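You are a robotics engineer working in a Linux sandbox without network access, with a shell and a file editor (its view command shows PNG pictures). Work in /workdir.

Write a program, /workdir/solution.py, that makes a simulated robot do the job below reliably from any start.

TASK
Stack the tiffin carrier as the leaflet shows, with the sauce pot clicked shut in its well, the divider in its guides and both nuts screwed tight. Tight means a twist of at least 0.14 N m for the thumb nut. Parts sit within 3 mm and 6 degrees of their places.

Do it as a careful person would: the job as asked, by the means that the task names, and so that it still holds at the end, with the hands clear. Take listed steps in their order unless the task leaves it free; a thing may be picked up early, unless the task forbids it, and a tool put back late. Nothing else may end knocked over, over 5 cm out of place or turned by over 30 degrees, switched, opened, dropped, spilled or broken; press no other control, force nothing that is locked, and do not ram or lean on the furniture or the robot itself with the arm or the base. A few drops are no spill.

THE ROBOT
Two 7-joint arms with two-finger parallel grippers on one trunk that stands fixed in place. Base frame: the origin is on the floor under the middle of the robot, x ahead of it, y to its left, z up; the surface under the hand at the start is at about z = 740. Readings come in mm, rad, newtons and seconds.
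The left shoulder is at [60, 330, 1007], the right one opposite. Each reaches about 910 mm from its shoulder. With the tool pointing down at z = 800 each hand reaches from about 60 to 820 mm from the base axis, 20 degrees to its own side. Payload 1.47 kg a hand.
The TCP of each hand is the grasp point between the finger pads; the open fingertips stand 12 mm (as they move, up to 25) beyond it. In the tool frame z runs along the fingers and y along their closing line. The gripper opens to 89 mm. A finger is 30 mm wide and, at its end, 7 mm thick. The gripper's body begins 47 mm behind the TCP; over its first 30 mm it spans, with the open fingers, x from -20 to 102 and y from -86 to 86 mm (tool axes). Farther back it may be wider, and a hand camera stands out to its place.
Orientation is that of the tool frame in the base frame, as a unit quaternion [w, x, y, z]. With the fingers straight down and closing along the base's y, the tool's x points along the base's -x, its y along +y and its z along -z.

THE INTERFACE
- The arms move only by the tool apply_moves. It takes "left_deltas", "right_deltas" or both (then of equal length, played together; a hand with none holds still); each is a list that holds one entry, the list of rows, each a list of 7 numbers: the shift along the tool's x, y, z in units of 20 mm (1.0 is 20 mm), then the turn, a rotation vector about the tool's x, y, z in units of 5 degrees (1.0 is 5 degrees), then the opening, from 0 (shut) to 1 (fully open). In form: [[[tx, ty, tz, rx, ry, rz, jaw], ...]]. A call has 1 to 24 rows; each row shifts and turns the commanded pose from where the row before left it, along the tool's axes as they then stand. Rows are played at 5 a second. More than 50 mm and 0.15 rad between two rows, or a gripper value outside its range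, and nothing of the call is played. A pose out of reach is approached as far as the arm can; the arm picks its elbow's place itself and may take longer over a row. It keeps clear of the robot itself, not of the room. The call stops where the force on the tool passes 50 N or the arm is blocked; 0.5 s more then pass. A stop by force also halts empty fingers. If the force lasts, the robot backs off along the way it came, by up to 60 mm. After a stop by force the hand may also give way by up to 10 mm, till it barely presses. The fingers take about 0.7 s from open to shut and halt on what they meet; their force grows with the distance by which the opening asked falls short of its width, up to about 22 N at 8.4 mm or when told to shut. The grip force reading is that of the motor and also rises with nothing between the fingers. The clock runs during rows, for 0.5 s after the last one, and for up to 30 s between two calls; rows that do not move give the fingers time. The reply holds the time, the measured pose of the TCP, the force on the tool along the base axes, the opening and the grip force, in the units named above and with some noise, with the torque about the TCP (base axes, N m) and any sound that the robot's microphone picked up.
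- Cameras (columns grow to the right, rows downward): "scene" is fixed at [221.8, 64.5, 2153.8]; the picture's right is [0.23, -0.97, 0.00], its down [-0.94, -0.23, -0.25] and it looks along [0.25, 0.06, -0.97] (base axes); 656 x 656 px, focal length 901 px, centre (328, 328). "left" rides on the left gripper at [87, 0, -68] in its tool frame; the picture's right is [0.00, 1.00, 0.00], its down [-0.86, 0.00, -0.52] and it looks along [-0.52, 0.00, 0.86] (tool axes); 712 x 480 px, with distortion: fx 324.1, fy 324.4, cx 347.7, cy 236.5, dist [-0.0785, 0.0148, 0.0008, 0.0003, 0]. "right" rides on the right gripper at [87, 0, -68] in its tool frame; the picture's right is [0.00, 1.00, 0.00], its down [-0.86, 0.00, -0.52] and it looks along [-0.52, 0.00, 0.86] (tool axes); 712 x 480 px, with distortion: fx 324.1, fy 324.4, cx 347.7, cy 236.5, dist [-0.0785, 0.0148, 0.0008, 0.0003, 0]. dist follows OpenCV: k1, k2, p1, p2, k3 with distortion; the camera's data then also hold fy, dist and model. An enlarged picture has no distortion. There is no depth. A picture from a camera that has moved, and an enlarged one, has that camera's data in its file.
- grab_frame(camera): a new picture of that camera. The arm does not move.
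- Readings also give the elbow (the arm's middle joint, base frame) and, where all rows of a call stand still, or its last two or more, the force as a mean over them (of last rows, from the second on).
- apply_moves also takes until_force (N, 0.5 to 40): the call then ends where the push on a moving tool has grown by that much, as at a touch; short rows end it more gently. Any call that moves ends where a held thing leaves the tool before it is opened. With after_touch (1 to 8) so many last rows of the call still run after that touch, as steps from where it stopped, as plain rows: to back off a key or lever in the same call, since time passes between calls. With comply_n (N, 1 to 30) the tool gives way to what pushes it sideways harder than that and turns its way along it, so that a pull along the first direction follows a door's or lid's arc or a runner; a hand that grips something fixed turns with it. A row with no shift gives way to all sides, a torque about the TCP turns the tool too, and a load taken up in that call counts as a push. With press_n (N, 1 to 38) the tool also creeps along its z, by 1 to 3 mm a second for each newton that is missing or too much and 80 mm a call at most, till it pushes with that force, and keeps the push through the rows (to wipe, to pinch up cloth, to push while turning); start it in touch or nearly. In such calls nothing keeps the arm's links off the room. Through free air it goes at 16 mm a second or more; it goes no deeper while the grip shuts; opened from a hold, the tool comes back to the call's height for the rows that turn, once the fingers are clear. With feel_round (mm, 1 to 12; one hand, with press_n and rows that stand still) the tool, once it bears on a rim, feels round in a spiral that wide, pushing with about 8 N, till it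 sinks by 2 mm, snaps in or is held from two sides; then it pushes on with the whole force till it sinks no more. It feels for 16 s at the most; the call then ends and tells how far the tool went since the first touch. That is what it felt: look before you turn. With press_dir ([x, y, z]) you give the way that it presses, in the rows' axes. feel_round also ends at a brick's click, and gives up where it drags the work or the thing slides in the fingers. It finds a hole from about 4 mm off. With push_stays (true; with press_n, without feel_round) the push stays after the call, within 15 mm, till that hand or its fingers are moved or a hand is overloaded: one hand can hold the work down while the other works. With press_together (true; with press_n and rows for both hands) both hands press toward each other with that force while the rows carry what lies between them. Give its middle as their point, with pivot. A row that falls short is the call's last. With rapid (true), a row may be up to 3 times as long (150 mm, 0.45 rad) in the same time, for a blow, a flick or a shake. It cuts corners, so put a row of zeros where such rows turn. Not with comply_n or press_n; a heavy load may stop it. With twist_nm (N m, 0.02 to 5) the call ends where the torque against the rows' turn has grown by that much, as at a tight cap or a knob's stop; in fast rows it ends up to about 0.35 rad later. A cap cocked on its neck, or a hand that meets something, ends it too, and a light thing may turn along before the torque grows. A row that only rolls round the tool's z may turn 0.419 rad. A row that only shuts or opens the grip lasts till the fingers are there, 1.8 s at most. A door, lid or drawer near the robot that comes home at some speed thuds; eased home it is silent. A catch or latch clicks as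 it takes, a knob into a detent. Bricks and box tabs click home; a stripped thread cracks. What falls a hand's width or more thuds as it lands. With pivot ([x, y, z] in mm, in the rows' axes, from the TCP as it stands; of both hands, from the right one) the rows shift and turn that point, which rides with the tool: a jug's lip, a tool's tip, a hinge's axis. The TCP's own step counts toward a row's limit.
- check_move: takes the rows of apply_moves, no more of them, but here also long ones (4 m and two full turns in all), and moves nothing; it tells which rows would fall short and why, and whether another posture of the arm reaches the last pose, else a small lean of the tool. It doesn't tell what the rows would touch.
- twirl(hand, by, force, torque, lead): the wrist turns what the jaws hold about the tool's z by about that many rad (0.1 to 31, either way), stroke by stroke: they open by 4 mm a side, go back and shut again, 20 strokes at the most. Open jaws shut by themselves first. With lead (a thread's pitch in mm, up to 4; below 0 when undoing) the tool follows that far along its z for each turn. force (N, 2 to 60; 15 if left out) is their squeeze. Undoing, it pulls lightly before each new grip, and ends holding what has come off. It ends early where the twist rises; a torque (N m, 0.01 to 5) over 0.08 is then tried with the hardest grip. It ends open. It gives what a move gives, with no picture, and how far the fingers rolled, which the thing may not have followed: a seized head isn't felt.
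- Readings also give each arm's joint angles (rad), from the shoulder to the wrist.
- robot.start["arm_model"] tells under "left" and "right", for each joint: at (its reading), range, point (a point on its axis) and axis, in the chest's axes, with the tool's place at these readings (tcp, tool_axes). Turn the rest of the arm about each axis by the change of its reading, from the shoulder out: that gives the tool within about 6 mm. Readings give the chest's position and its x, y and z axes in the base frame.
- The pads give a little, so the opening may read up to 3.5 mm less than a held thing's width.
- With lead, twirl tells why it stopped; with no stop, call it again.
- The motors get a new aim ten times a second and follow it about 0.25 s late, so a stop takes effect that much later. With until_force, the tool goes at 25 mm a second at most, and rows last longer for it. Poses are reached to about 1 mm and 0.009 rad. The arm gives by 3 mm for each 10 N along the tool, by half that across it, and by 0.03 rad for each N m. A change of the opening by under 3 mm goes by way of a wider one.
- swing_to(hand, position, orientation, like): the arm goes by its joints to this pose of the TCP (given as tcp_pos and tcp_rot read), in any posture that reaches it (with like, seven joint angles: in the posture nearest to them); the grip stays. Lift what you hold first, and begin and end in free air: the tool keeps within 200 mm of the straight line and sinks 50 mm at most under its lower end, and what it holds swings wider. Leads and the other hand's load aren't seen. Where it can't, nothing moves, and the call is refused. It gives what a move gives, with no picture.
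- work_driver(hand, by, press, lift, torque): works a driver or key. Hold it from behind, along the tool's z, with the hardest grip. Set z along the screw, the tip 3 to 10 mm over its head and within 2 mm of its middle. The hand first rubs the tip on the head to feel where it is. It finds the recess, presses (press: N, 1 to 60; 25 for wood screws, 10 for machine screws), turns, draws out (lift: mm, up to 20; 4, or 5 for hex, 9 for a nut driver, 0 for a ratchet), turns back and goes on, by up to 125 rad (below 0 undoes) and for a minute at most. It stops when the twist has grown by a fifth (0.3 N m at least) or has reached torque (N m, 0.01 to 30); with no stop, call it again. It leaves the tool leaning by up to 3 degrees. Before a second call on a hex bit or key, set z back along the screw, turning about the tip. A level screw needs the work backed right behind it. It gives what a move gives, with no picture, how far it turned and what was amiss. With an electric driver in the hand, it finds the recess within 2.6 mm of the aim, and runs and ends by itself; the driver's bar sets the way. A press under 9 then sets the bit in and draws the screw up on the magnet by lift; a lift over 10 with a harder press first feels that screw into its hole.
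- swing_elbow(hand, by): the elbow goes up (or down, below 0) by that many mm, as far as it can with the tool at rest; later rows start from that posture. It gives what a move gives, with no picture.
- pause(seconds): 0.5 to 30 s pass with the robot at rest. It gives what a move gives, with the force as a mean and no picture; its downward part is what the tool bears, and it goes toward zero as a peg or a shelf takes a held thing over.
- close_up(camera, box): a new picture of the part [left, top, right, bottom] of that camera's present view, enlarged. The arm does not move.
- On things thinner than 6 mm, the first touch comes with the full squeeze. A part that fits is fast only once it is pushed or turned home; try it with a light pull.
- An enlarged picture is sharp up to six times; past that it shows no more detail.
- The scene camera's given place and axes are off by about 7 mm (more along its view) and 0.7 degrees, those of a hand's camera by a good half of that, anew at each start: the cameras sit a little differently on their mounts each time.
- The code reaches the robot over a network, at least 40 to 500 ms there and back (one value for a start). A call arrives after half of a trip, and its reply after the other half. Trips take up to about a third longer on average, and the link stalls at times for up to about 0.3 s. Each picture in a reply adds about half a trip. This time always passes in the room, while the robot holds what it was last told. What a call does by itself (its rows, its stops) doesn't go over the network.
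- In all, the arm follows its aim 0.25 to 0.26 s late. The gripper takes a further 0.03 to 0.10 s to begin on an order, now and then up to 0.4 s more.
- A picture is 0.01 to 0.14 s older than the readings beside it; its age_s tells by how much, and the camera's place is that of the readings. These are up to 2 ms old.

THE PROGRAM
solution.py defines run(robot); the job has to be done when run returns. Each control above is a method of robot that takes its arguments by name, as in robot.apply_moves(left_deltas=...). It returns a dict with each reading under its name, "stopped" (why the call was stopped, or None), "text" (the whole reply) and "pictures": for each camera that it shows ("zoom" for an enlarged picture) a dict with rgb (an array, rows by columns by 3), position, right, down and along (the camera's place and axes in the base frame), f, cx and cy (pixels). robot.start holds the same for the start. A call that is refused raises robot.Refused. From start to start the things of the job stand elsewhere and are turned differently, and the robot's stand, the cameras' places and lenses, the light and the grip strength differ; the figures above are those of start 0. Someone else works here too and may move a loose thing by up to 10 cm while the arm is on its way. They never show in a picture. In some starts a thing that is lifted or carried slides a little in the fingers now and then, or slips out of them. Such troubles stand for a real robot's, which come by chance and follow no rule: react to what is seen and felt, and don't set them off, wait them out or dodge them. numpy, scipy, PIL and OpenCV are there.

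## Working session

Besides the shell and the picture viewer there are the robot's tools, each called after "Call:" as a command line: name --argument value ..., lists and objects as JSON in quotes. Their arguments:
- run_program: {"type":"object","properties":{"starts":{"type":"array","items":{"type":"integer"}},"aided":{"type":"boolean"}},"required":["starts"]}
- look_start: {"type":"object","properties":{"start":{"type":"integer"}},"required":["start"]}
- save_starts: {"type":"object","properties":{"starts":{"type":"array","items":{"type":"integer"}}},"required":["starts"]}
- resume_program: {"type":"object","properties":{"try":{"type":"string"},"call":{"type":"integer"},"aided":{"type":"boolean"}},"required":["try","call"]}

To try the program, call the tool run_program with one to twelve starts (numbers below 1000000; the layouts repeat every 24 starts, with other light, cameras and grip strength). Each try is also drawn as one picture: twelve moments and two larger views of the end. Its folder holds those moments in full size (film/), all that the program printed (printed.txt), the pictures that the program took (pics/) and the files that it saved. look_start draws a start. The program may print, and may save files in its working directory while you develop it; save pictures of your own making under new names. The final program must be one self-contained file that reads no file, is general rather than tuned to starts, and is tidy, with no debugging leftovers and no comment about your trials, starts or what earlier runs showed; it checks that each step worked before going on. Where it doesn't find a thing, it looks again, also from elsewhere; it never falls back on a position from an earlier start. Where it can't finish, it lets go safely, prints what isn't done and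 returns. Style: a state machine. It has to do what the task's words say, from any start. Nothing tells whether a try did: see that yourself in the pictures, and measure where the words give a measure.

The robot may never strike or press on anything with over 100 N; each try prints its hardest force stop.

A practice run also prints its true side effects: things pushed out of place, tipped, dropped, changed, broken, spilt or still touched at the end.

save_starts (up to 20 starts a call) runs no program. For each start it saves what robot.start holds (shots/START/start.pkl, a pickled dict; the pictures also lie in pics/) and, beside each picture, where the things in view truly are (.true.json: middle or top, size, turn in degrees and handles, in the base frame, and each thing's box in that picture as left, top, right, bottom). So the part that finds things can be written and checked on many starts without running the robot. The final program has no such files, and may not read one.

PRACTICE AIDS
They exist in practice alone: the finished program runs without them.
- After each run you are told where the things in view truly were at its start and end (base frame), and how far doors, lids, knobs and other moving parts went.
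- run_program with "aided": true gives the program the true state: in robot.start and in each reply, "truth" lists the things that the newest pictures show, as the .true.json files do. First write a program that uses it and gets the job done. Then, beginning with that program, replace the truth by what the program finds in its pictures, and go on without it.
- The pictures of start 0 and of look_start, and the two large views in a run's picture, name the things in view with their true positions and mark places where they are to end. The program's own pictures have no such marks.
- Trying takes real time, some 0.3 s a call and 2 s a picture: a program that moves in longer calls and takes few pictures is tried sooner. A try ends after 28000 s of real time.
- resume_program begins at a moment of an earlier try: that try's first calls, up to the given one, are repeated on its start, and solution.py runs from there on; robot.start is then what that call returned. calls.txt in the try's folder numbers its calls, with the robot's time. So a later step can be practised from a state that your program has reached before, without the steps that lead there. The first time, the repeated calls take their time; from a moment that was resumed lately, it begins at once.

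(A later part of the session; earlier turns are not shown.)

```bash
cd /workdir && cat src/d_room.py src/e_arm.py
```

```text
# ---------------------------------------------------------------------------------------- room

LOOSE_TOP = 48.0
LEAFLET_LEAN = 0.5


def hand_balls(opening):
    """The gripper, its camera and the wrist as balls (x, y, z, radius) in the tool's frame."""
    half, tip = opening / 2, tip_reach(opening)
    knee_y, knee_z = np.interp(opening, (0, 45, 89), (43, 60, 74)), np.interp(opening, (0, 45, 89), (-44, -50, -66))
    balls = [(0, 0, -68, 22), (-42, 0, -95, 23), (92, 0, -76, 19), (74, 0, -90, 8), (60, 0, -100, 8),
             (46, 0, -110, 8), (0, 0, -175, 46), (0, 0, -215, 46), (0, 0, -250, 46)]
    for side in (-1, 1):
        balls += [(x, side * (half + 4), tip - 4, 4.5) for x in (-11, 0, 11)]
        balls += [(x, side * (half + 6), tip - back, 6.5) for x in (-9, 0, 9) for back in (14, 24, 34)]
        balls += [(0, side * (half + 9), tip - 48, 13), (0, side * knee_y, knee_z, 13),
                  (0, side * (half + 9 + knee_y) / 2, (tip - 48 + knee_z) / 2, 12),
                  (0, side * 30, -68, 22), (0, side * 23, -95, 28), (0, side * 14, -130, 37)]
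    return np.array(balls, float)


def load_balls(kind, hold):
    """A held part as balls in the tool's frame."""
    balls = []
    for x, radius, top in kind.bulk:
        size = min(radius, max(top / 2, 6))
        spots = ring(radius - size, top / 2, 12) if radius > size + 2 else np.array([[0, 0, top / 2]])
        balls += [(*centre, size) for centre in moved(hold, spots + X_AXIS * x)]
    return np.array(balls)


class Room:
    """What a hand must keep clear of: the wall, the leaflet, loose things and the carrier."""
    CELL = 4.0

    def __init__(self):
        self.cells = grid_points(WORK_X, WORK_Y, TABLE_Z, self.CELL)
        self.taken = np.zeros(self.cells.shape[:2], bool)
        self.gap_to_loose = self.gap_to_tall = np.full(self.taken.shape, 1e3)
        self.wall_y = WORK_Y[1]
        self.pillars = np.zeros((0, 4))

    def _table(self, view):
        """Which cells the view shows, and which of them as bare table."""
        rgb = ndimage.uniform_filter(view.sample(view.project(self.cells)), (2, 2, 1))
        seen = view.shows(self.cells)
        return seen, seen & (view.likeness(rgb, 'table') > 0.3)

    def _gaps(self, mask):
        return ndimage.distance_transform_edt(~mask) * self.CELL - self.CELL / 2

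    def find_wall(self, view):
        seen, table = self._table(view)
        ys = self.cells[0, :, 1]
        ends = (seen.sum(0) > 15) & (table.sum(0) < 0.15 * seen.sum(0)) & (ys > view.eye[1])
        if ends.any():
            self.wall_y = ys[ends][0]

    def note(self, views, within=None):
        """Take over what these views show of the table, or only the part (middle, radius) of it."""
        seen, table = (np.any(maps, 0) for maps in zip(*map(self._table, views)))
        if within is not None:
            seen &= np.linalg.norm(self.cells[..., :2] - within[0][:2], axis=-1) < within[1]
        self.taken[seen] = ndimage.binary_opening(~table, np.ones((2, 2)))[seen]
        self.gap_to_loose = self._gaps(self.taken)

    def find_leaflet(self, views):
        """Mark the wide patches at the back of the table as tall."""
        table = np.any([self._table(view)[1] for view in views], 0)
        back = ~ndimage.binary_opening(table, np.ones((4, 4))) & (self.cells[..., 0] > 800)
        tall = ndimage.binary_opening(np.pad(back, ((0, 30), (0, 0)), 'edge'), np.ones((30, 36)))[:-30]
        self.gap_to_tall = self._gaps(tall & (self.cells[..., 1] < self.wall_y - 30))

    def is_open_table(self, point):
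        """Whether a loose part could stand here."""
        x, y = point[:2]
        return (self._lookup(self.gap_to_tall, x, y) > 0 and y < self.wall_y
                and all(np.hypot(x - px, y - py) > radius for px, py, radius, _ in self.pillars))

    def clear(self, kind, place, view):
        """Forget the patch that this part covers in the view, so that the fingers may go there."""
        margin = 24.0 if kind is DIVIDER else 9.0
        for x, radius, top in kind.bulk:
            for z in (0, top / 2, top):
                middle = moved(place, [x, 0, z])
                scale = (view.eye[2] - TABLE_Z) / (view.eye[2] - middle[2])
                shadow = view.eye + scale * (middle - view.eye)
                self.taken &= np.linalg.norm(self.cells - shadow, axis=-1) > scale * radius + margin
        self.gap_to_loose = self._gaps(self.taken)

    def set_carrier(self, frame, stacked):
        """Let the frame and the parts on it, given as (kind, pose), stand in the way."""
        self.pillars = np.array([(*moved(place, [x, 0, 0])[:2], radius, place[2, 3] + top)
                                 for kind, place in [(FRAME, frame), *stacked] for x, radius, top in kind.bulk])

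    def _lookup(self, gaps, x, y):
        rows = np.clip(np.rint((x - WORK_X[0]) / self.CELL).astype(int), 0, gaps.shape[0] - 1)
        columns = np.clip(np.rint((y - WORK_Y[0]) / self.CELL).astype(int), 0, gaps.shape[1] - 1)
        return gaps[rows, columns]

    def free_round(self, points):
        """The width of bare table round each point."""
        x, y = points[..., 0], points[..., 1]
        gaps = [self._lookup(self.gap_to_loose, x, y), self.wall_y - y]
        gaps += [np.hypot(x - px, y - py) - radius for px, py, radius, _ in self.pillars]
        return np.minimum.reduce(gaps)

    def clearance(self, tools, balls, loose=True, lowest_pillar=0.0):
        """The least gap between these balls, at each of the tool's poses, and the room."""
        x, y, z = np.concatenate([moved(tool, balls[:, :3]) for tool in tools]).T
        radii = np.tile(balls[:, 3], len(tools))
        gaps = [self.wall_y - y, self._lookup(self.gap_to_tall, x - LEAFLET_LEAN * (z - TABLE_Z), y)]
        if loose:
            gaps.append(np.maximum(self._lookup(self.gap_to_loose, x, y), z - TABLE_Z - LOOSE_TOP))
        for px, py, radius, top in self.pillars[self.pillars[:, 3] > lowest_pillar]:
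            beside, above = np.hypot(x - px, y - py) - radius, z - top
            gaps.append(np.hypot(np.maximum(beside, 0), np.maximum(above, 0)))
        return float((np.minimum.reduce(gaps) - radii).min())


# ---------------------------------------------------------------------------------------- arms

FULL_OPENING = 89.0
RELEASE = 8.0
CRUISE_Z = 1025.0
LONGEST_REACH = 641.0
SWING_GAPS = np.array([25.0, 15.0])
FROM_ABOVE, ASLANT = (31, 20, 42, 10, 53, 0, 64), (-10, 72, 0, 64)
PARKED = {'left': ((330, 320, 1060), -0.5), 'right': ((270, -480, 1060), 1.1)}
JOINT_AXES = np.array([Z_AXIS, Y_AXIS] * 3 + [Z_AXIS])
FLANGE_TO_TOOL = np.diag([-1.0, -1.0, 1.0])


def euler_zyz(rotation):
    return np.array([np.arctan2(rotation[1, 2], rotation[0, 2]), np.arccos(np.clip(rotation[2, 2], -1, 1)),
                     np.arctan2(rotation[2, 1], -rotation[2, 0])])


class Linkage:
    """The kinematics of one arm, from the robot's own model of it."""

    def __init__(self, model, chest):
        place, points, axes = np.eye(4), [], []
        for point, axis, angle in zip(np.array(model['point']), unit(np.array(model['axis'])), model['at']):
            points.append(moved(place, point))
            axes.append(place[:3, :3] @ axis)
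            place = place @ pose(point - turn(-angle * axis) @ point, turn(-angle * axis))
        self.shoulder = np.array(chest) + points[1]
        self.upper, self.fore = points[3] - points[1], points[5] - points[3]
        self.hand = moved(place, model['tcp']) - points[5]
        self.signs = np.sign((np.array(axes) * JOINT_AXES).sum(1))
        self.low, self.high = np.array(model['range']).T
        self.outward = np.sign(self.shoulder[1])

    def forward(self, joints):
        """The tool's pose, and the middles of the elbow's and the wrist's housings."""
        turns = list(itertools.accumulate(map(turn, JOINT_AXES * (self.signs * joints)[:, None]), np.matmul))
        elbow = self.shoulder + turns[2] @ self.upper
        wrist = elbow + turns[3] @ self.fore
        housings = [elbow + 100 * self.outward * turns[3][:, 1], wrist + 50 * self.outward * turns[4][:, 1]]
        return pose(wrist + turns[5] @ self.hand, turns[6] @ FLANGE_TO_TOOL), np.array(housings)

    def nudged(self, joints, position):
        """A posture near this one that brings the tool toward a position."""
        for _ in range(6):
            here, *beside = (self.forward(joints + step)[0][:3, 3] for step in 1e-4 * np.eye(8, 7, -1))
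            step = np.linalg.pinv((beside - here).T / 1e-4) @ (position - here)
            joints = np.clip(joints + np.clip(step, -0.2, 0.2), self.low + 0.2, self.high - 0.2)
        return joints

    def stretch(self, tool):
        """About how far the wrist is from the shoulder at this pose."""
        along = tool[:3, 2]
        way = tool[:3, 3] - self.hand[2] * along - self.shoulder
        level = unit(way * [1, 1, 0])
        return np.linalg.norm(way + self.hand[0] * unit(level - (level @ along) * along))

    def solve(self, tool, swivel):
        """The posture that reaches a pose with the elbow swung in from the top by `swivel`, or None."""
        if self.stretch(tool) > LONGEST_REACH + 4:
            return None
        along, upper, fore = tool[:3, 2], np.linalg.norm(self.upper), np.linalg.norm(self.fore)
        way = tool[:3, 3] - self.hand[2] * along - self.shoulder
        forearm = unit(way * [1, 1, 0])
        for _ in range(10):
            wrist = way + self.hand[0] * unit(forearm - (forearm @ along) * along)
            length, ray = min(np.linalg.norm(wrist), upper + fore - 1), unit(wrist)
            up = unit(Z_AXIS - ray[2] * ray)
            bend = np.cos(swivel) * up - np.sin(swivel) * self.outward * np.cross(up, ray)
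            share = (upper ** 2 - fore ** 2 + length ** 2) / (2 * length)
            elbow = share * ray + np.sqrt(max(upper ** 2 - share ** 2, 0)) * bend
            hinge = np.cross(bend, ray)
            forearm = turn(-hinge * np.arctan2(self.fore[0], self.fore[2])) @ unit(wrist - elbow)
        spine = turn(-hinge * np.arctan2(self.upper[0], self.upper[2])) @ unit(elbow)
        upper_arm = np.column_stack([np.cross(hinge, spine), hinge, spine])
        bent = np.arctan2(forearm @ upper_arm[:, 0], forearm @ spine) % (2 * np.pi)
        at_wrist = euler_zyz((upper_arm @ turn(Y_AXIS * bent)).T @ tool[:3, :3] @ FLANGE_TO_TOOL)
        if np.linalg.norm(wrist) > LONGEST_REACH or at_wrist[1] < 0.35 or abs(at_wrist[0]) > 1.8:
            return None
        at_shoulder = euler_zyz(upper_arm)
        # Of the shoulder's two mirror postures always the same is taken, so that swings stay small.
        if np.cos(at_shoulder[0] - np.arctan2(way[1], way[0]) + (self.outward > 0) * np.pi / 2) < 0:
            at_shoulder = wrap(at_shoulder * [1, -1, 1] + [np.pi, 0, np.pi])
        joints = self.signs * np.r_[at_shoulder, bent, at_wrist]
        return joints if (joints > self.low + 0.2).all() and (joints < self.high - 0.2).all() else None


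class Camera:
    """A hand's camera: where it sits, how it renders colour, and its pictures."""

    def __init__(self, robot, arm):
        self.robot, self.name, self.arm = robot, arm.side, arm
        self.shot = robot.start['pictures'][arm.side]
        given = pose(self.shot['position'], np.column_stack([self.shot[k] for k in ('right', 'down', 'along')]))
        self.mount = inverse(arm.tool) @ given
        self.neutral, self.calibrated = (0.0, 0.0), False
        self.neutral = neutral_tint(self.view(self.shot))

    def view(self, shot):
        tool = self.arm.tool
        return View(shot, tool @ self.mount, self.neutral, tool, self.arm.width)

    def aimed(self, target, distance, heading, lean):
        """The tool's pose at which this camera looks at a point from that far."""
        rotation = tool_down(heading, lean, heading)
        return pose(target - rotation @ (self.mount[:3, 3] + distance * self.mount[:3, 2]), rotation)

    def wide(self):
        self.arm.rest()
        return self.view(self.robot.grab_frame(camera=self.name)['pictures'][self.name])

    def close(self, points, margin):
        """An enlarged picture of these points with `margin` mm round them."""
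        self.arm.rest()
        whole = self.view(self.shot)
        pixels = whole.project(points)
        spare = margin * whole.focal[0] / np.maximum(whole.depth(points), 30)[:, None]
        low, high = np.maximum((pixels - spare).min(0), 0), np.minimum((pixels + spare).max(0), whole.size)
        size = whole.size * np.clip(((high - low) / whole.size).max(), 1 / 6, 1)
        corner = np.clip((low + high - size) / 2, 0, whole.size - size)
        box = [int(round(value)) for value in (*corner, *(corner + size))]
        return self.view(self.robot.close_up(camera=self.name, box=box)['pictures']['zoom'])

    def of(self, edges, place, margin=8.0):
        """An enlarged picture of a model's edges."""
        return self.close(edge_points(edges, place, (self.arm.tool @ self.mount)[:3, 3]), margin)


@dataclass
class Readings:
    """The robot's newest readings, shared by both arms, and the number of snaps heard so far."""
    values: dict
    snaps: int = 0


@dataclass
class Load:
    """A part in the fingers: its pose in the tool's frame, that pose as the camera reads it, its width."""
    kind: Kind
    hold: np.ndarray
    seen: np.ndarray
    width: float


class Arm:
    """One arm with its gripper and camera."""

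    def __init__(self, robot, side, readings, room):
        self.robot, self.side, self.readings, self.room = robot, side, readings, room
        self.linkage = Linkage(robot.start['arm_model'][side], robot.start['chest position'])
        self.swivels = (30 * DEG, 50 * DEG, 70 * DEG) if side == 'left' else (0.0, -20 * DEG)
        self.opening = FULL_OPENING
        self.load = None
        self.at_rest = True
        self.aim = self.tool
        self.camera = Camera(robot, self)

    def reading(self, name):
        return np.array(self.readings.values[f'{self.side}_{name}'], float)

    @property
    def tool(self):
        return pose(self.reading('tcp_pos'), Rotation.from_quat(np.roll(self.reading('tcp_rot'), -1)).as_matrix())

    @property
    def width(self):
        return float(self.reading('width'))

    @property
    def holds_load(self):
        return self.load is not None and self.width > 0.6 * self.load.width

    @property
    def balls(self):
        hand = hand_balls(max(self.width, self.opening))
        return hand if self.load is None else np.vstack([hand, load_balls(self.load.kind, self.load.hold)])

    def call(self, control, **arguments):
        """Use one of the robot's controls, keep its readings, and return why it stopped, if it did."""
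        try:
            reply = getattr(self.robot, control)(**arguments)
        except self.robot.Refused as refusal:
            raise NoWay(f'the {self.side} arm refused a move: {refusal}') from None
        self.readings.values, self.at_rest = reply, control == 'pause'
        self.readings.snaps += any(line.startswith('heard') and ('snap' in line or 'click' in line)
                                   for line in reply['text'].splitlines())
        if not self.at_rest:
            self.aim = self.tool
        return reply['stopped']

    def rest(self):
        if not self.at_rest:
            self.call('pause', seconds=0.5)

    def twist(self):
        """The torque that holds the tool back from turning clockwise, as a mean of three readings."""
        torques = [self.reading('ft_torque')[2]]
        for _ in range(2):
            self.call('pause', seconds=0.5)
            torques.append(self.reading('ft_torque')[2])
        return float(np.mean(torques))

    def play(self, path, **options):
        """Move through these poses, one row each; return why the move stopped, if it did.

        Rows start from the commanded pose, which the measured one scatters round; `aim` keeps track of it.
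        """
        rows = []
        for before, after in zip([self.aim, *path], path):
            step = inverse(before) @ after
            row = [*(step[:3, 3] / 20), *(rotvec_of(step) / (5 * DEG)), self.opening / FULL_OPENING]
            rows.append([round(float(value), 6) for value in row])
        for first in range(0, len(rows), 24):
            stop = self.call('apply_moves', **{f'{self.side}_deltas': [rows[first:first + 24]]}, **options)
            if stop:
                return stop
        if 'comply_n' not in options and 'press_n' not in options:
            self.keep_aim(path[-1])
        return None

    def keep_aim(self, commanded):
        miss = np.linalg.norm(commanded[:3, 3] - self.tool[:3, 3])
        if miss < 8:
            self.aim = between(commanded, self.tool, 0.15 / max(miss, 1))

    def line(self, goal, step, start=None):
        start = self.aim if start is None else start
        count = max(np.linalg.norm(goal[:3, 3] - start[:3, 3]) / step,
                    np.linalg.norm(rotvec_of(inverse(start) @ goal)) / min(0.12, 0.01 * step), 1)
        count = int(np.ceil(count))
        return [between(start, goal, (k + 1) / count) for k in range(count)]

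    def glide(self, *goals, step=25.0):
        """Move along straight lines through free air."""
        path = []
        for goal in goals:
            path += self.line(goal, step, path[-1] if path else None)
        stop = self.play(path)
        if stop:
            raise Trouble(f'the {self.side} hand was stopped: {stop}')

    def grip(self, opening):
        self.opening = float(np.clip(opening, 0, FULL_OPENING))
        self.play([self.aim] * 2)

    def wall_gap(self, joints):
        return self.room.wall_y - 45 - self.linkage.forward(joints)[1][:, 1].max()

    def posture(self, tool):
        """Joint angles for a pose that keep the arm off the wall, or None."""
        for swivel in self.swivels:
            joints = self.linkage.solve(tool, swivel)
            if joints is not None and self.wall_gap(joints) > 22:
                return joints
        return None

    def column(self, tool):
        """Poses from this one up to cruising height, drawn in as far as the arm's reach demands."""
        poses = [tool]
        limit = max(self.linkage.stretch(tool), LONGEST_REACH - 12)
        while poses[-1][2, 3] < CRUISE_Z - 1:
            higher = raised(poses[-1], min(25.0, CRUISE_Z - poses[-1][2, 3]))
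            while self.linkage.stretch(higher) > limit + 2:
                higher = shifted(higher, 2 * unit((self.linkage.shoulder - higher[:3, 3]) * [1, 1, 0]))
            poses.append(higher)
        return poses

    def rise(self):
        poses = self.column(self.tool)[1:]
        if poses:
            self.glide(*poses, step=30)

    def _gaps(self, *postures):
        """The least gaps round the hand, and between the arm and the wall, in these postures."""
        tools = [self.linkage.forward(joints)[0] for joints in postures]
        return np.array([self.room.clearance(tools, self.balls), min(map(self.wall_gap, postures))])

    def _swing_is_safe(self, start, end):
        postures = np.linspace(start, end, 25)
        places = np.array([self.linkage.forward(joints)[0][:3, 3] for joints in postures])
        strays = np.linalg.norm(places - np.linspace(places[0], places[-1], len(places)), axis=1)
        return (strays.max() < 120 and places[:, 2].min() > min(places[0, 2], places[-1, 2]) - 35
                and (self._gaps(*postures) > np.minimum(SWING_GAPS, self._gaps(start, end) - 3)).all())

    def _route(self, start, end, depth=0):
        """Postures to swing through from one to another, each swing checked against the room."""
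        if self._swing_is_safe(start, end):
            return [end]
        mirrored = start[1] * end[1] < 0 and abs(start[0] - end[0]) > 1.5
        # The shoulder changes between its mirror postures while the upper arm stands nearly upright.
        for inward in (0.0, 0.25, 0.5) if mirrored and depth == 0 else ():
            total = end[0] + end[2] - inward * self.linkage.outward * self.linkage.signs[0]
            roll = (start[6] + end[6]) / 2
            vias = [np.array([first, np.copysign(0.1, second), total - first, 1.8, 0, np.pi - 1.8, roll])
                    for first, second in (start[:2], end[:2])]
            if (self._gaps(*vias) > SWING_GAPS).all() and all(map(self._swing_is_safe, [start, *vias], [*vias, end])):
                return [*vias, end]
        halfway = self.linkage.forward((start + end) / 2)[0]
        first, last = (self.linkage.forward(joints)[0][:3, 3] for joints in (start, end))
        middle = (first + last) / 2
        middle[2] = max(middle[2], CRUISE_Z)
        roomy = np.array([480, 0.5 * self.linkage.shoulder[1], 1060])
        vias = [self.posture(pose(middle + share * (roomy - middle), halfway[:3, :3])) for share in (0.0, 0.5, 1.0)]
        for via in [self.linkage.nudged((start + end) / 2, middle), *vias] if depth < 3 else ():
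            if via is None or (self._gaps(via) <= SWING_GAPS).any():
                continue
            before = self._route(start, via, depth + 1)
            after = None if before is None else self._route(via, end, depth + 1)
            if after is not None:
                return before + after
        return None

    def swing(self, goal):
        """Go to a pose through free air by the joints."""
        end = self.posture(goal)
        route = None if end is None else self._route(self.reading('joint angles'), end)
        if route is None:
            raise NoWay(f'the {self.side} arm has no clear way to {np.round(goal[:3, 3])}')
        for joints in route:
            tool = goal if joints is end else self.linkage.forward(joints)[0]
            stop = self.call('swing_to', hand=self.side, position=tool[:3, 3].tolist(), like=joints.tolist(),
                             orientation=np.roll(Rotation.from_matrix(tool[:3, :3]).as_quat(), 1).tolist())
            if stop:
                raise Trouble(f'the {self.side} arm was stopped: {stop}')
            if joints is not end and np.abs(self.reading('joint angles') - joints).max() > 1:
                raise NoWay(f'the {self.side} arm has not taken the posture that its way needs')
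        self.keep_aim(goal)

    def travel(self, goal):
        """Rise, swing over and come down to a pose."""
        self.rise()
        column = self.column(goal)
        self.swing(column[-1])
        if len(column) > 1:
            self.glide(*column[-2::-1], step=30)

    def reach_any(self, tools, move):
        """Move to the first of these poses that there is a way to; returns whether there was one."""
        for tool in tools:
            with contextlib.suppress(NoWay):
                move(tool)
                return True
        return False

    def bearing(self, point):
        way = point - self.linkage.shoulder
        return np.arctan2(way[1], way[0])

    def can_be_at(self, tool, gap=15.0):
        """Whether the arm reaches this pose from above with room to spare round the hand."""
        column = self.column(tool) if self.posture(tool) is not None else None
        return (column is not None and self.posture(column[-1]) is not None
                and self.room.clearance(column, self.balls) > gap)

    def viewpoints(self, target, distance=380, leans=FROM_ABOVE):
        """Poses from which the camera looks at a point, past the load if there is one."""
        shifts = [(0, 0, 0)]
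        if self.load is not None:
            shifts = [(-50, side * 170, 0) for side in (-1, 1) if side * self.load.hold[1, 3] > -20]
        for lean, swerve, shift in itertools.product(leans, (0, 40, -40, 80, -80, 120, -120), shifts):
            tool = self.camera.aimed(target, distance, self.bearing(target) + swerve * DEG, lean * DEG) @ pose(shift)
            if self.can_be_at(tool, 25):
                yield tool

    def looks(self, target, distance=380, leans=FROM_ABOVE):
        """Wide views of a point, from one viewpoint after another."""
        self.rise()
        if self.load is None and self.opening < FULL_OPENING:
            self.grip(FULL_OPENING)
        tools = self.viewpoints(target, distance, leans)
        while self.reach_any(tools, self.travel):
            yield self.past_load(self.camera.wide())

    def calibrate_camera(self, tin):
        """Correct the camera's mount from pictures of a tin taken from all round."""
        views, camera = [], self.camera
        middle = tin[:3, 3] + Z_AXIS * TIN_HEIGHT
        self.rise()
        for number, swerve in enumerate(np.linspace(-140, 140, 8) * DEG):
            leans = (0, 15, 30) if number % 2 else (35, 20, 5)
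            distances = (200, 250, 300) if number % 4 < 2 else (320, 260, 200)
            tools = (camera.aimed(middle, distance, self.bearing(middle) + swerve, lean * DEG)
                     for lean in leans for distance in distances)
            if self.reach_any((tool for tool in tools if self.can_be_at(tool, 30)), self.swing):
                views.append(camera.of(tin_edges, tin, 22))
        if len(views) < 4 or calibrate(views, tin) < 0.8:
            raise Trouble(f'the {self.side} camera could not be calibrated')
        camera.mount, camera.calibrated = inverse(views[0].tool) @ views[0].camera, True

    def park(self):
        place, heading = PARKED[self.side]
        self.travel(pose(place, tool_down(heading)))

    def lower(self, goal, step, force, **options):
        """Move toward a pose till something is touched; returns whether it was."""
        start = self.aim
        stop = self.play(self.line(goal, step), until_force=force, **options)
        if stop and not options:
            way = goal[:3, 3] - start[:3, 3]
            self.keep_aim(between(start, goal, (self.tool[:3, 3] - start[:3, 3]) @ way / (way @ way)))
        self.expect_load()
        return bool(stop)

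    def rub(self, radius, force):
        """Circle round the present pose under a light push, so that a caught part finds its way in."""
        middle = self.aim
        circles = np.vstack([ring(radius / 2, 0, 6), ring(radius, 0, 8), ring(radius, 0, 8), np.zeros((2, 3))])
        self.play([shifted(middle, offset) for offset in circles], press_n=force)
        self.expect_load()

    def roll(self, middle, angle, row, **options):
        """Turn the tool about its z, by `row` a row, till it stands at `angle` to the pose `middle`.

        Returns whether it was stopped.
        """
        rest = angle - yaw_of(inverse(middle) @ self.aim)
        angles = np.linspace(0, rest, int(abs(rest) / row) + 2)[1:]
        return bool(self.play([self.aim @ level_pose((0, 0, 0), part) for part in angles], **options))

    def expect_load(self):
        if self.load is not None and not self.holds_load:
            raise Trouble(f'the {self.load.kind.name} has left the fingers')

    def past_load(self, view):
        """The view with what the hand's load covers counted as hidden."""
        if self.load is not None:
            view.hide(moved(view.tool @ self.load.hold, self.load.kind.outline))
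        return view
```

```bash
cd /workdir && cat src/f_plan.py
```

```text
# ------------------------------------------------------------------------------------ planning

RIGHT_ARM_LIMIT = 80.0


@dataclass
class Pick:
    """A way to take a part: by which arm, with which grip, and where the tool sits on the part.

    `tip` is how the closing fingers tip the part, and `relayed` whether it has to be set down
    nearer and taken anew before it can go onto the carrier.
    """
    arm: Arm
    grip: Grip
    on_part: np.ndarray
    tip: np.ndarray
    relayed: bool = False

    @property
    def opening(self):
        return min(self.grip.width + 2 * self.grip.margin, FULL_OPENING)

    def hover(self, place, back=55.0):
        tool = place @ self.on_part @ pose((0, 0, -back))
        while self.arm.linkage.stretch(tool) > LONGEST_REACH - 6 and back > 0:
            tool = shifted(tool, 3 * unit((self.arm.linkage.shoulder - tool[:3, 3]) * [1, 1, 0]))
            back -= 3
        return tool

    def room_at(self, place):
        """The least gap round the open hand on its way down to the part; -inf if it is out of reach."""
        tool = place @ self.on_part
        if self.arm.posture(tool) is None:
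            return -np.inf
        column = self.arm.column(self.hover(place))
        if self.arm.posture(column[0]) is None or self.arm.posture(column[-1]) is None:
            return -np.inf
        way = [between(tool, column[0], share) for share in (0, 0.25, 0.5, 0.75)] + column
        return self.arm.room.clearance(way, hand_balls(self.opening))


def ease(arm, tool):
    """How comfortable a pose is for the arm: away from full stretch and from its wrist's stop."""
    joints = arm.posture(tool)
    if joints is None:
        return -np.inf
    return -max(0, arm.linkage.stretch(tool) - 600) / 8 - 3 * max(0, abs(joints[6]) - 2.2) - 0.3 * abs(joints[6])


def best_pick(arm, place, grips, lean=0.0, skew=0.0, spare=5.0, failed=()):
    """The roomiest and easiest pick that leans by `lean` along the pads and `skew` across them, or None.

    It leaves `spare` mm round the hand and of the arm's reach, and is unlike the tool poses that `failed`.
    """
    rated = []
    for grip, roll in itertools.product(grips, {skew, -skew}):
        tip = pose((0, 0, 6)) @ pose(rotation=turn(X_AXIS * roll)) @ pose((0, 0, -6))
        for pick in (Pick(arm, grip, tip @ on_part, tip) for on_part in grip.tools(lean)):
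            tool, gap = place @ pick.on_part, pick.room_at(place)
            if (gap > spare and arm.linkage.stretch(tool) < LONGEST_REACH - spare
                    and not any(alike(tool, other, 10, 20 * DEG) for other in failed)):
                rated.append((ease(arm, tool) + min(gap, 15), pick))
    return max(rated, key=lambda entry: entry[0])[1] if rated else None


def picks(left, right, kind, place, failed):
    """The ways to take a part, the plainest first.

    The divider does not stand by itself, so the left hand leans as far as it must to take it.
    """
    if kind is DIVIDER:
        tries = [(left, kind.grips, lean, skew, False) for skew in (0, 2, 4, 6, 9, 12, 16) for lean in (0, 10, 20, 30)]
    else:
        tries = [(left, kind.grips[:1], 0, 0, False)]
        arms = (left, right) if place[1, 3] < RIGHT_ARM_LIMIT else (left,)
        tries += [(arm, kind.grips, lean, 0, True) for lean in range(0, 55, 10) for arm in arms]
    for spare, (arm, grips, lean, skew, relayed) in itertools.product((4.0, 0.0), tries):
        pick = best_pick(arm, place, grips, lean * DEG, skew * DEG, spare, failed)
        if pick is not None:
            pick.relayed = relayed
            yield pick


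def free_place(pick, assembler, kind, place):
    """A spot near `place` where this pick can set the part down and the assembling arm can take it."""
    leftmost = 420 if pick.arm is assembler else RIGHT_ARM_LIMIT
    points = grid_points((380, 720), (-160, leftmost), TABLE_Z, 20).reshape(-1, 3)
    width = assembler.room.free_round(points) - min(kind.radius, 60)
    span = np.linalg.norm((points - assembler.linkage.shoulder)[:, :2], axis=1)
    merit = np.minimum(width, 45) - np.linalg.norm(points - place[:3, 3], axis=1) / 10
    merit[(width < 10) | (span > 660)] = -np.inf
    for index in np.argsort(-merit)[:min(60, np.isfinite(merit).sum())]:
        for swerve in (0, 25, -25, 50, -50, 90, -90):
            target = level_pose(points[index], yaw_of(place) + swerve * DEG)
            if (assembler.room.free_round(moved(target, kind.outline)).min() > 7 and pick.room_at(target) > 6
                    and best_pick(assembler, target, kind.grips[:1])):
                return target
    return None


def seats(step, base):
    """All poses at which a step's part sits right on the thing at `base`."""
    middle = moved(level_pose(base[:3, 3], yaw_of(base)), [step.x, 0, 0])
    turns = np.arange(24) * 15 * DEG if step.kind.round else (0, np.pi)
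    return [level_pose([*middle[:2], TABLE_Z + step.z], yaw_of(base) + step.yaw + extra) for extra in turns]


def over_posts(seat, load):
    """The tool's pose that holds its load straight over a seat, clear of the posts and the handle."""
    height = HANDLE_Z + HANDLE.height + 10 if load.kind is NUT else POST_TOP + 14
    return raised(seat, TABLE_Z + height - seat[2, 3]) @ inverse(load.hold)


def best_seat(arm, step, base):
    """The seat that leaves the hand most room beside the posts."""
    rated = []
    for seat in seats(step, base):
        tool, top = seat @ inverse(arm.load.hold), over_posts(seat, arm.load)
        comfort = min(ease(arm, tool), ease(arm, top))
        if comfort > -np.inf:
            way = [between(tool, top, share) for share in np.linspace(0, 1, 12)]
            gap = np.inf if step.kind is NUT else arm.room.clearance(
                way, hand_balls(arm.load.width + RELEASE), loose=False, lowest_pillar=TABLE_Z + POST_TOP - 1)
            if gap > 1:
                rated.append((comfort + min(gap, 15), seat))
    if not rated:
        raise Trouble(f'the hand cannot bring the {step.kind.name} to its seat as it holds it')
    return max(rated, key=lambda entry: entry[0])[1]


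def lookouts(arm, top, edges, base):
    """Up to three poses near `top` that together show the model at `base` past the hand's load."""
    options = []
    for back, aside in itertools.product((0, 45, 90, -45), (0, -60, 60, -120, 120, -170, 170)):
        tool = shifted(top, -back * unit(top[:3, 0] * [1, 1, 0]) + aside * top[:3, 1] * [1, 1, 0])
        view = arm.past_load(View(arm.camera.shot, tool @ arm.camera.mount, tool=tool, opening=arm.width))
        shown = view.shows(edge_points(edges, base, view.eye), 12)
        shares = np.array([part.mean() for part in np.array_split(shown, 12)])
        options.append((shares, np.hypot(back, aside) / 2500, tool))
    chosen, covered = [], np.zeros(12)
    while len(chosen) < 3 and covered.mean() < 0.8:
        options.sort(key=lambda option: option[1] - np.maximum(option[0], covered).mean())
        shares, _, tool = next((option for option in options if arm.can_be_at(option[2], 8)), (covered, 0, None))
        if np.maximum(shares, covered).mean() < covered.mean() + 0.1:
            break
        chosen.append(tool)
        covered = np.maximum(shares, covered)
    if not chosen:
        raise Trouble('the hand finds no place to look at the carrier from')
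    return chosen


def likeliest(points):
    """One point for each cluster of sightings, the most often seen first."""
    clusters = []
    for point in points:
        near = [cluster for cluster in clusters if np.linalg.norm(cluster[0] - point) < 30]
        if near:
            near[0].append(point)
        else:
            clusters.append([point])
    return [np.mean(cluster, 0) for cluster in sorted(clusters, key=len, reverse=True)]
```

```bash
cd /workdir && cat src/g_job.py
```

```text
# ------------------------------------------------------------------------------- state machine

STATIONS = [np.array([x, y, TABLE_Z])
            for x, y in ((620, 330), (520, 60), (700, -85), (740, 180), (400, 330), (400, -60))]
TRIES_PER_STEP = 9
STROKES_PER_TRY = 30
HALF_STROKE = 1.2
# Twists in N m: where a nut begins to bear, what it is tightened to, and the least that will do.
TWIST_SNUG, TWIST_AIM, TWIST_LEAST = 0.15, 0.23, 0.17


class State(Enum):
    SURVEY = auto()
    CALIBRATE = auto()
    FIND_CARRIER = auto()
    FIND_PART = auto()
    PICK = auto()
    SET_DOWN = auto()
    ALIGN = auto()
    ENTER = auto()
    SEAT = auto()
    SCREW = auto()
    TIGHTEN = auto()
    CHECK = auto()
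    RETAKE = auto()
    RECOVER = auto()
    GIVE_UP = auto()
    FINISH = auto()
    DONE = auto()


class Job:
    """The state machine. Each state is a method that returns the next state."""

    def __init__(self, robot):
        self.room = Room()
        self.readings = Readings(robot.start)
        self.left, self.right = (Arm(robot, side, self.readings, self.room) for side in ('left', 'right'))
        self.arm = self.left
        self.sighted = {}
        self.stacked = []
        self.failed_picks = []
        self.frame = self.place = self.pick = self.spot = self.mouth = self.seat = self.released = None
        self.troubles = 0
        self.state = State.SURVEY

    @property
    def step(self):
        return STEPS[len(self.stacked)]

    def run(self):
        while self.state is not State.DONE:
            try:
                self.state = getattr(self, 'state_' + self.state.name.lower())()
            except Trouble as trouble:
                print(f'{self.state.name}: {trouble}')
                self.state = self.after(trouble)
        for step in STEPS[len(self.stacked):]:
            print(f'Not done: the {step.kind.name}')

    def after(self, trouble):
        """The state to go on with when the present one has run into trouble."""
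        self.troubles += 1
        if self.state is State.PICK:
            self.failed_picks.append(self.place @ self.pick.on_part)
        if self.state in (State.GIVE_UP, State.FINISH):
            return State(self.state.value + 1)
        return State.GIVE_UP if self.troubles >= TRIES_PER_STEP else trouble.remedy or State.RECOVER

    def step_done(self, place):
        self.stacked.append((self.step.kind, place))
        self.set_frame(self.frame)
        self.troubles, self.failed_picks = 0, []

    def use(self, arm):
        if arm is not self.arm:
            self.arm.park()
            self.arm = arm

    # ---- looking

    def look_down(self, point, distance=380):
        for view in self.arm.looks(point, distance):
            self.room.note([view], (point, 0.6 * distance))
            return view
        raise Trouble(f'the hand cannot look at {np.round(point)}')

    def measure(self, kind, guess, slack, edges=None, screens=()):
        """The exact pose of a part that stands level near `guess`, or None if it isn't there."""
        camera = self.arm.camera
        view = self.arm.past_load(camera.of(edges or kind.edges, guess, slack + 4))
        view.screens = screens
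        place, agreement = fit_level(view, kind, guess, slack, edges)
        if not camera.calibrated:
            agreement = max(agreement, fit_roughly(view, kind, place, slack)[1])
        return place if agreement > 0.55 else None

    def sight(self, view, kind):
        """Rough poses of what may be this part, where the hand can have a closer look."""
        roughs = spot_carrier(view, self.stacked) if kind is FRAME and self.stacked else spot(view, kind)
        return [rough for rough in roughs if (kind is FRAME or self.room.is_open_table(rough[:3, 3]))
                and next(self.arm.viewpoints(rough[:3, 3]), None) is not None]

    def identify(self, tin):
        """Which tin stands at this pose. They differ by their outsides, which show only from aslant."""
        for view in itertools.islice(self.arm.looks(tin[:3, 3], leans=ASLANT), 3):
            kind = tin_colour(view, tin, 0.3)
            if kind is not None:
                return kind
        return None

    def locate(self, kind, edges=None):
        """Look where a part was last seen, then all over the table; return its pose and the view."""
        others = []
        for point in [*self.sighted[kind], *STATIONS]:
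            view = self.look_down(point)
            for rough in sorted(self.sight(view, kind), key=lambda place: np.linalg.norm(place[:3, 3] - point)):
                if any(np.linalg.norm(rough[:3, 3] - other) < 30 for other in others):
                    continue
                if np.linalg.norm(rough[:3, 3] - point) > 40:
                    point, view = rough[:3, 3], self.look_down(rough[:3, 3])
                place = self.measure(kind, rough, 10, edges)
                if place is None:
                    continue
                found = self.identify(place) if kind in TINS else kind
                if found is not None:
                    self.note_sighting(found, place[:3, 3])
                if found is kind:
                    return place, view
                others.append(place[:3, 3])
                self.forget_sighting(kind, place[:3, 3])
        raise Trouble(f'the {kind.name} is nowhere to be seen')

    def forget_sighting(self, kind, point):
        self.sighted[kind] = [other for other in self.sighted[kind] if np.linalg.norm(other - point) > 30]

    def note_sighting(self, kind, point):
        self.forget_sighting(kind, point)
        self.sighted[kind].insert(0, point)

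    # ---- the carrier

    def place_of(self, kind):
        return next(place for other, place in self.stacked if other is kind)

    @property
    def top_tin(self):
        return [place for kind, place in self.stacked if kind in TINS][-1]

    @property
    def screens(self):
        """The posts and the wall of the top tin, which may hide some of a part."""
        posts = [(*moved(self.frame, [x, 0, 0])[:2], POST_RADIUS + 1, TABLE_Z + POST_TOP + 1)
                 for x in (-POST_X, POST_X)]
        if not self.stacked:
            return posts
        return [*posts, (*self.top_tin[:2, 3], TIN_INSIDE - 1, self.top_tin[2, 3] + TIN_HEIGHT + 1)]

    def set_frame(self, frame):
        """Take over a new pose of the frame; what is stacked on it has moved along."""
        if self.stacked:
            frame = level_pose(frame[:3, 3], yaw_of(self.frame) + wrap(yaw_of(frame) - yaw_of(self.frame), np.pi))
            self.stacked = [(kind, frame @ inverse(self.frame) @ place) for kind, place in self.stacked]
        self.frame = frame
        self.sighted[FRAME] = [frame[:3, 3]]
        self.room.set_carrier(frame, self.stacked)

    def posts(self, eye):
        """The edges of the posts that bear no nut, where they stand out of the stack."""
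        tops = [place[2, 3] - TABLE_Z + (BAR_TOP if kind is HANDLE else TIN_HEIGHT + 4)
                for kind, place in self.stacked if kind in (*TINS, HANDLE)]
        bare = [step.x for step in STEPS[len(self.stacked):] if step.kind is NUT]
        return post_edges(eye, max([28, *tops]) + 2, bare)

    def carrier_edges(self, eye):
        """The edges that show best from above: the top rim, and the ears or the handle's bar."""
        if not self.stacked:
            return frame_edges(eye)
        kinds, z = [kind for kind, _ in self.stacked], self.top_tin[2, 3] - TABLE_Z
        rim = arc(56, LID_Z + 6, 'cream', 70) if LID in kinds else arc(TIN_INSIDE, z + TIN_HEIGHT, 'cream', 80)
        size = (42, 81, 12, HANDLE_Z + BAR_TOP) if HANDLE in kinds else (61, 80, 11, z + EAR_TOP)
        return [rim, *lug(-1, *size, holed=False), *lug(1, *size, holed=False)]

    def guide(self):
        """The model and the pose of the thing that leads this step's part to its seat."""
        step = self.step
        if step.guide is not FRAME:
            return step.guide.edges, self.place_of(step.guide)
        if step.kind is NUT:
            return (lambda eye: post_edges(eye, NUT_Z + 2, [step.x])), self.frame
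        return self.posts, self.frame

    # ---- the part in the fingers

    def take_hold(self, kind, place):
        """Measure how the fingers hold a part while it still stands on the table."""
        view = self.arm.camera.of(kind.edges, place, 8)
        place, agreement = fit_level(view, kind, place, 4)
        if agreement < 0.45:
            raise Trouble(f'the {kind.name} does not sit in the fingers as planned')
        hold = inverse(view.tool) @ place
        self.arm.load = Load(kind, hold, read_hold(view, kind, hold, 1)[0], self.arm.width)

    def check_hold(self):
        """Look whether the part has slid in the fingers, and take that over; returns whether it shows.

        The camera sees the divider edge on, which tells too little.
        """
        arm, load = self.arm, self.arm.load
        arm.rest()
        arm.expect_load()
        if load.kind is DIVIDER:
            return True
        view = arm.camera.of(load.kind.edges, arm.tool @ load.seen, 10)
        view.screens = self.screens
        readings = [read_hold(view, load.kind, load.seen, slack) for slack in (4, 10)]
        before, *now = (clarity(view, load.kind.edges, view.tool @ seen) for seen, _ in [(load.seen, 1), *readings])
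        seen, agreement = readings[np.argmax(now)]
        if agreement > 0.6 and max(now) > before + 0.25:
            load.hold, load.seen = seen @ inverse(load.seen) @ load.hold, seen
        return agreement > 0.45

    def ease_down(self, place, height, leeway, force):
        """Lower the part slowly to a height over a place, and rub it free where it catches.

        Returns whether it has come within `leeway` of that height.
        """
        for radius in (1.5, 2.5, 2.5, None):
            self.arm.lower(self.over(place, height), 1, force, comply_n=2)
            if self.height_over(place) < height + leeway:
                return True
            if radius:
                self.arm.rub(radius, 2)
        return False

    def let_go(self, spare):
        arm = self.arm
        arm.grip(arm.load.width + spare)
        self.released, arm.load = arm.load, None
        arm.glide(arm.aim @ pose((0, 0, -45)), step=12)

    def set_down(self, spot):
        arm, kind = self.arm, self.arm.load.kind
        arm.travel(self.over(spot, 60))
        self.check_hold()
        early = arm.lower(self.over(spot, 22 if kind is DIVIDER else 8), 5, 5)
        # A part that has slid far down in the fingers stands on the table already at that touch.
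        if (not early or self.check_hold()) and not self.ease_down(spot, -5, 14, 2.5):
            raise Trouble(f'something stands where the {kind.name} is to be set down')
        self.note_sighting(kind, spot[:3, 3])
        self.let_go(2 * self.pick.grip.margin)

    def withdraw(self):
        """Take the hand up and away: with its load if it still has one, else open."""
        arm = self.arm
        arm.rest()
        if not arm.holds_load:
            arm.load = None
            arm.grip(max(arm.opening, arm.width + RELEASE))
        elif arm.tool[2, 3] < CRUISE_Z - 40:
            arm.lower(raised(arm.tool, min(CRUISE_Z - 40 - arm.tool[2, 3], 150)), 5, 10, comply_n=2)
        arm.rise()

    def over(self, place, height):
        """The tool's pose that holds its load so high over a place."""
        return raised(place, height) @ inverse(self.arm.load.hold)

    def height_over(self, place):
        return (self.arm.tool @ self.arm.load.hold)[2, 3] - place[2, 3]

    def find_nut(self, height, slack):
        """The pose of the nut under the open fingers, expected so high over its seat."""
        guess = raised(self.seat, height)
        view = self.arm.camera.of(nut_edges, guess, slack + 8)
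        nut, agreement = fit([view], nut_edges, guess, freedom(np.eye(3), (slack, slack, 5)))
        if agreement < 0.6:
            raise Trouble('the nut is not seen on its post', None if self.state is State.RETAKE else State.RETAKE)
        self.seat = shifted(self.seat, (nut - guess)[:3, 3] * [1, 1, 0])
        return nut

    def free_nut(self, height):
        """Open the fingers just off the nut, expected so high over its seat; returns its pose."""
        self.arm.grip(self.released.width + 6)
        return self.find_nut(max(height, 0), 3)

    # ---- states

    def state_survey(self):
        self.room.find_wall(self.left.camera.view(self.left.camera.shot))
        self.right.park()
        self.left.park()
        views = [self.look_down(point, 400) for point in STATIONS[:3]]
        self.room.find_leaflet(views)
        self.room.note(views)
        for kind in {FRAME, *(step.kind for step in STEPS)}:
            roughs = [(view, rough) for view in views for rough in self.sight(view, kind)]
            if kind in TINS:
                roughs = [(view, rough) for view, rough in roughs if tin_colour(view, rough)] or roughs
            self.sighted[kind] = likeliest([rough[:3, 3] for _, rough in roughs])
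        self.set_frame(self.locate(FRAME)[0])
        return State.CALIBRATE

    def state_calibrate(self):
        for arm, kind in ((self.left, GREEN_TIN), (self.right, PINK_TIN)):
            if not arm.camera.calibrated:
                self.use(self.left)
                tin = self.locate(kind)[0]
                self.use(arm)
                arm.calibrate_camera(tin)
        return State.FIND_CARRIER

    def state_find_carrier(self):
        self.use(self.left)
        self.set_frame(self.locate(FRAME, self.carrier_edges)[0])
        return State.FIND_PART if self.arm.load is None else State.ALIGN

    def state_find_part(self):
        self.use(self.left)
        kind = self.step.kind
        self.place, view = self.locate(kind)
        if view.share(moved(self.frame, ring(50, 0)), 'table') > 0.3:
            raise Trouble('the carrier has been moved')
        self.room.clear(kind, self.place, view)
        for self.pick in picks(self.left, self.right, kind, self.place, self.failed_picks):
            if not self.pick.relayed:
                return State.PICK
            self.spot = free_place(self.pick, self.left, kind, self.place)
            if self.spot is not None:
                self.room.clear(kind, self.place, self.look_down(self.spot[:3, 3]))
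                self.spot = free_place(self.pick, self.left, kind, self.place)
            if self.spot is not None:
                return State.PICK
        raise Trouble(f'the {kind.name} is out of reach')

    def state_pick(self):
        arm, pick, kind = self.pick.arm, self.pick, self.step.kind
        self.use(arm)
        arm.grip(pick.opening)
        arm.travel(pick.hover(self.place))
        place = self.measure(kind, self.place, 4)
        if place is None:
            raise Trouble(f'the {kind.name} is no longer where it was')
        self.place, tool = place, place @ pick.on_part
        arm.glide(tool @ pose((0, 0, -35)), step=15)
        if arm.lower(tool, 5, 6):
            raise Trouble(f'the fingers met something beside the {kind.name}')
        arm.grip(0)
        if not -4 < arm.width - pick.grip.width < 2 + 30 * tilt_of(pick.tip) or arm.width < 1:
            raise Trouble(f'the fingers closed to {arm.width} mm on the {kind.name}')
        self.take_hold(kind, place @ pick.tip)
        self.forget_sighting(kind, place[:3, 3])
        arm.glide(shifted(arm.aim, 25 * (place @ pick.tip)[:3, 2]), step=8)
        return State.SET_DOWN if pick.relayed else State.ALIGN

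    def state_set_down(self):
        self.set_down(self.spot)
        return State.FIND_PART

    def state_align(self):
        arm, step = self.arm, self.step
        edges, guide = self.guide()
        seat = best_seat(arm, step, guide)
        first, *others = lookouts(arm, over_posts(seat, arm.load), edges, guide)
        arm.travel(first)
        if not self.check_hold():
            raise Trouble(f'the {step.kind.name} hangs askew in the fingers')
        views = [arm.past_load(arm.camera.of(edges, guide, 8))]
        for tool in others:
            arm.glide(tool)
            views.append(arm.past_load(arm.camera.of(edges, guide, 8)))
        freedoms = freedom(np.eye(3), (3, 3, 0)) if step.kind is NUT else on_table(step.guide, 3)
        guide, agreement = fit(views, edges, guide, freedoms)
        if agreement < 0.4:
            raise Trouble(f'the {step.guide.name} is not where it was', State.FIND_CARRIER)
        if step.guide is FRAME:
            self.set_frame(guide)
        self.mouth = min(seats(step, guide), key=lambda other: abs(wrap(yaw_of(other) - yaw_of(seat))))
        self.seat = self.mouth
        if step.nests:
            below, agreement = fit(views, tin_edges, self.place_of(step.nests), on_table(step.nests, 2))
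            offset = (below[:3, 3] - self.mouth[:3, 3]) * [1, 1, 0]
            if agreement > 0.5:
                self.seat = shifted(self.mouth, offset / max(1, np.linalg.norm(offset)))
        arm.glide(over_posts(self.mouth, arm.load))
        return State.ENTER

    def state_enter(self):
        """Bring the part into its guide and down to a little over its seat."""
        arm, step = self.arm, self.step
        arm.glide(self.over(self.mouth, min(step.entry + 25, POST_TOP + 14 - step.z)),
                  self.over(self.mouth, step.entry + 8), step=15)
        self.check_hold()
        if step.entry < 12:
            return State.SEAT
        arm.glide(self.over(self.mouth, step.entry + 4), step=4)
        entered = self.ease_down(self.mouth, step.entry - 7, 4, step.push)
        self.check_hold()
        highest = self.height_over(self.mouth) + step.kind.radius * tilt_of(arm.tool @ arm.load.hold)
        if not entered or highest > step.entry - 2:
            raise Trouble(f'the {step.kind.name} does not find its way in')
        lowest, leeway = (THREAD_RUN - 4, 7) if step.kind is NUT else (8, step.leeway)
        if not self.ease_down(self.mouth, lowest, leeway, step.push):
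            raise Trouble(f'the {step.kind.name} sticks on its way down')
        return State.SCREW if step.kind is NUT else State.SEAT

    def state_seat(self):
        """Push the part home, and let go of it only when it is there."""
        arm, step = self.arm, self.step
        snaps = self.readings.snaps
        for radius in (None, 1.5, None, 2.5):
            if radius:
                arm.rub(radius, 2)
            else:
                arm.lower(self.over(self.seat, max(self.height_over(self.seat), 6)), 1, 3)
            arm.lower(self.over(self.seat, -6 - step.push / 2), 1, step.push)
            self.check_hold()
            if self.readings.snaps > snaps or -3 - step.leeway < self.height_over(self.seat) < step.leeway:
                self.let_go(RELEASE)
                return State.CHECK
        raise Trouble(f'the {step.kind.name} does not come to rest on its seat')

    def state_screw(self):
        """Turn the nut down its thread, stroke by stroke, till it bears on the handle's bar.

        Short strokes keep the elbow in, and a small opening keeps the fingers off the handle.
        """
        arm = self.arm
        height, middle, jams = self.height_over(self.seat), arm.aim, 0
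        self.released, arm.load = arm.load, None
        for _ in range(STROKES_PER_TRY):
            stiff = arm.roll(middle, HALF_STROKE, 0.14, twist_nm=TWIST_SNUG)
            jammed = stiff and height > 2
            if jammed:
                arm.roll(middle, -HALF_STROKE, 0.14)
            nut = self.free_nut(height - 0.3)
            height, jams = nut[2, 3] - self.seat[2, 3], jams + jammed
            if jams > 3:
                raise Trouble('the nut jams on its thread', State.RETAKE)
            sunk = (arm.tool @ self.released.hold)[2, 3] - nut[2, 3]
            if sunk > 1:
                arm.glide(raised(arm.aim, -sunk))
            arm.roll(middle, -HALF_STROKE, 0.4)
            arm.grip(0)
            if abs(arm.width - self.released.width) > 3:
                raise Trouble('the fingers have missed the nut', State.RETAKE)
            if stiff and not jammed:
                return State.TIGHTEN
        raise Trouble('the nut does not come down its thread', State.RETAKE)

    def state_tighten(self):
        """Turn the nut on in small steps, feeling the twist after each, so that the carrier stays put."""
        arm, start, twist = self.arm, self.arm.aim, 0.0
        for angle in np.arange(1, 17) * 0.08:
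            arm.roll(start, angle, 0.05)
            twist = max(twist, arm.twist())
            if twist > TWIST_AIM:
                break
        nut = self.free_nut(0)
        if twist < TWIST_LEAST:
            raise Trouble(f'the nut has taken a twist of only {twist:.2f} N m', State.RETAKE)
        arm.glide(arm.aim @ pose((0, 0, -45)), step=12)
        self.step_done(nut)
        return State.FIND_CARRIER if len(self.stacked) < len(STEPS) else State.FINISH

    def state_check(self):
        """Look whether the part sits in its seat now that the fingers are off it."""
        arm, kind = self.arm, self.step.kind
        arm.glide(raised(arm.tool, 25), step=15)
        elsewhere = itertools.islice(arm.looks(self.seat[:3, 3], 300), 2)
        while True:
            place = self.measure(kind, self.seat, 3, screens=self.screens)
            if place is not None and np.linalg.norm(place[:3, 3] - self.seat[:3, 3]) < 2.5:
                self.step_done(place)
                return State.FIND_PART
            if next(elsewhere, None) is None:
                raise Trouble(f'the {kind.name} does not sit in its seat', State.RETAKE)

    def state_retake(self):
        """Take a part again that has not come to rest in its seat."""
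        arm, load, is_nut = self.arm, self.released, self.step.kind is NUT
        arm.grip(load.width + RELEASE)
        arm.travel(raised(self.seat, 35) @ inverse(load.hold))
        place = self.find_nut(THREAD_RUN / 2, 10) if is_nut else self.seat
        arm.lower(place @ inverse(load.hold), 3, 4)
        arm.grip(0)
        arm.load = load
        self.check_hold()
        return State.SCREW if is_nut else State.SEAT

    def state_recover(self):
        """Get the hand free, so that the step can begin anew."""
        self.withdraw()
        load = self.arm.load
        if self.frame is None:
            return State.SURVEY
        if load is None:
            return State.FIND_CARRIER if self.right.camera.calibrated else State.CALIBRATE
        if not self.pick.relayed and self.troubles % 2 and self.check_hold():
            return State.FIND_CARRIER
        self.spot = self.place if load.kind is DIVIDER else free_place(self.pick, self.left, load.kind, self.place)
        if self.spot is None:
            raise Trouble(f'there is no free spot to set the {load.kind.name} down')
        return State.SET_DOWN

    def state_give_up(self):
        """Put what the hand holds back where it was taken from."""
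        self.withdraw()
        if self.arm.load is not None:
            self.set_down(self.place)
        return State.FINISH

    def state_finish(self):
        arm = self.arm
        if arm.holds_load:
            arm.lower(raised(arm.tool, TABLE_Z - arm.tool[2, 3]), 5, 3)
            self.let_go(RELEASE)
        arm.load = None
        arm.park()
        return State.DONE


def run(robot):
    Job(robot).run()
```

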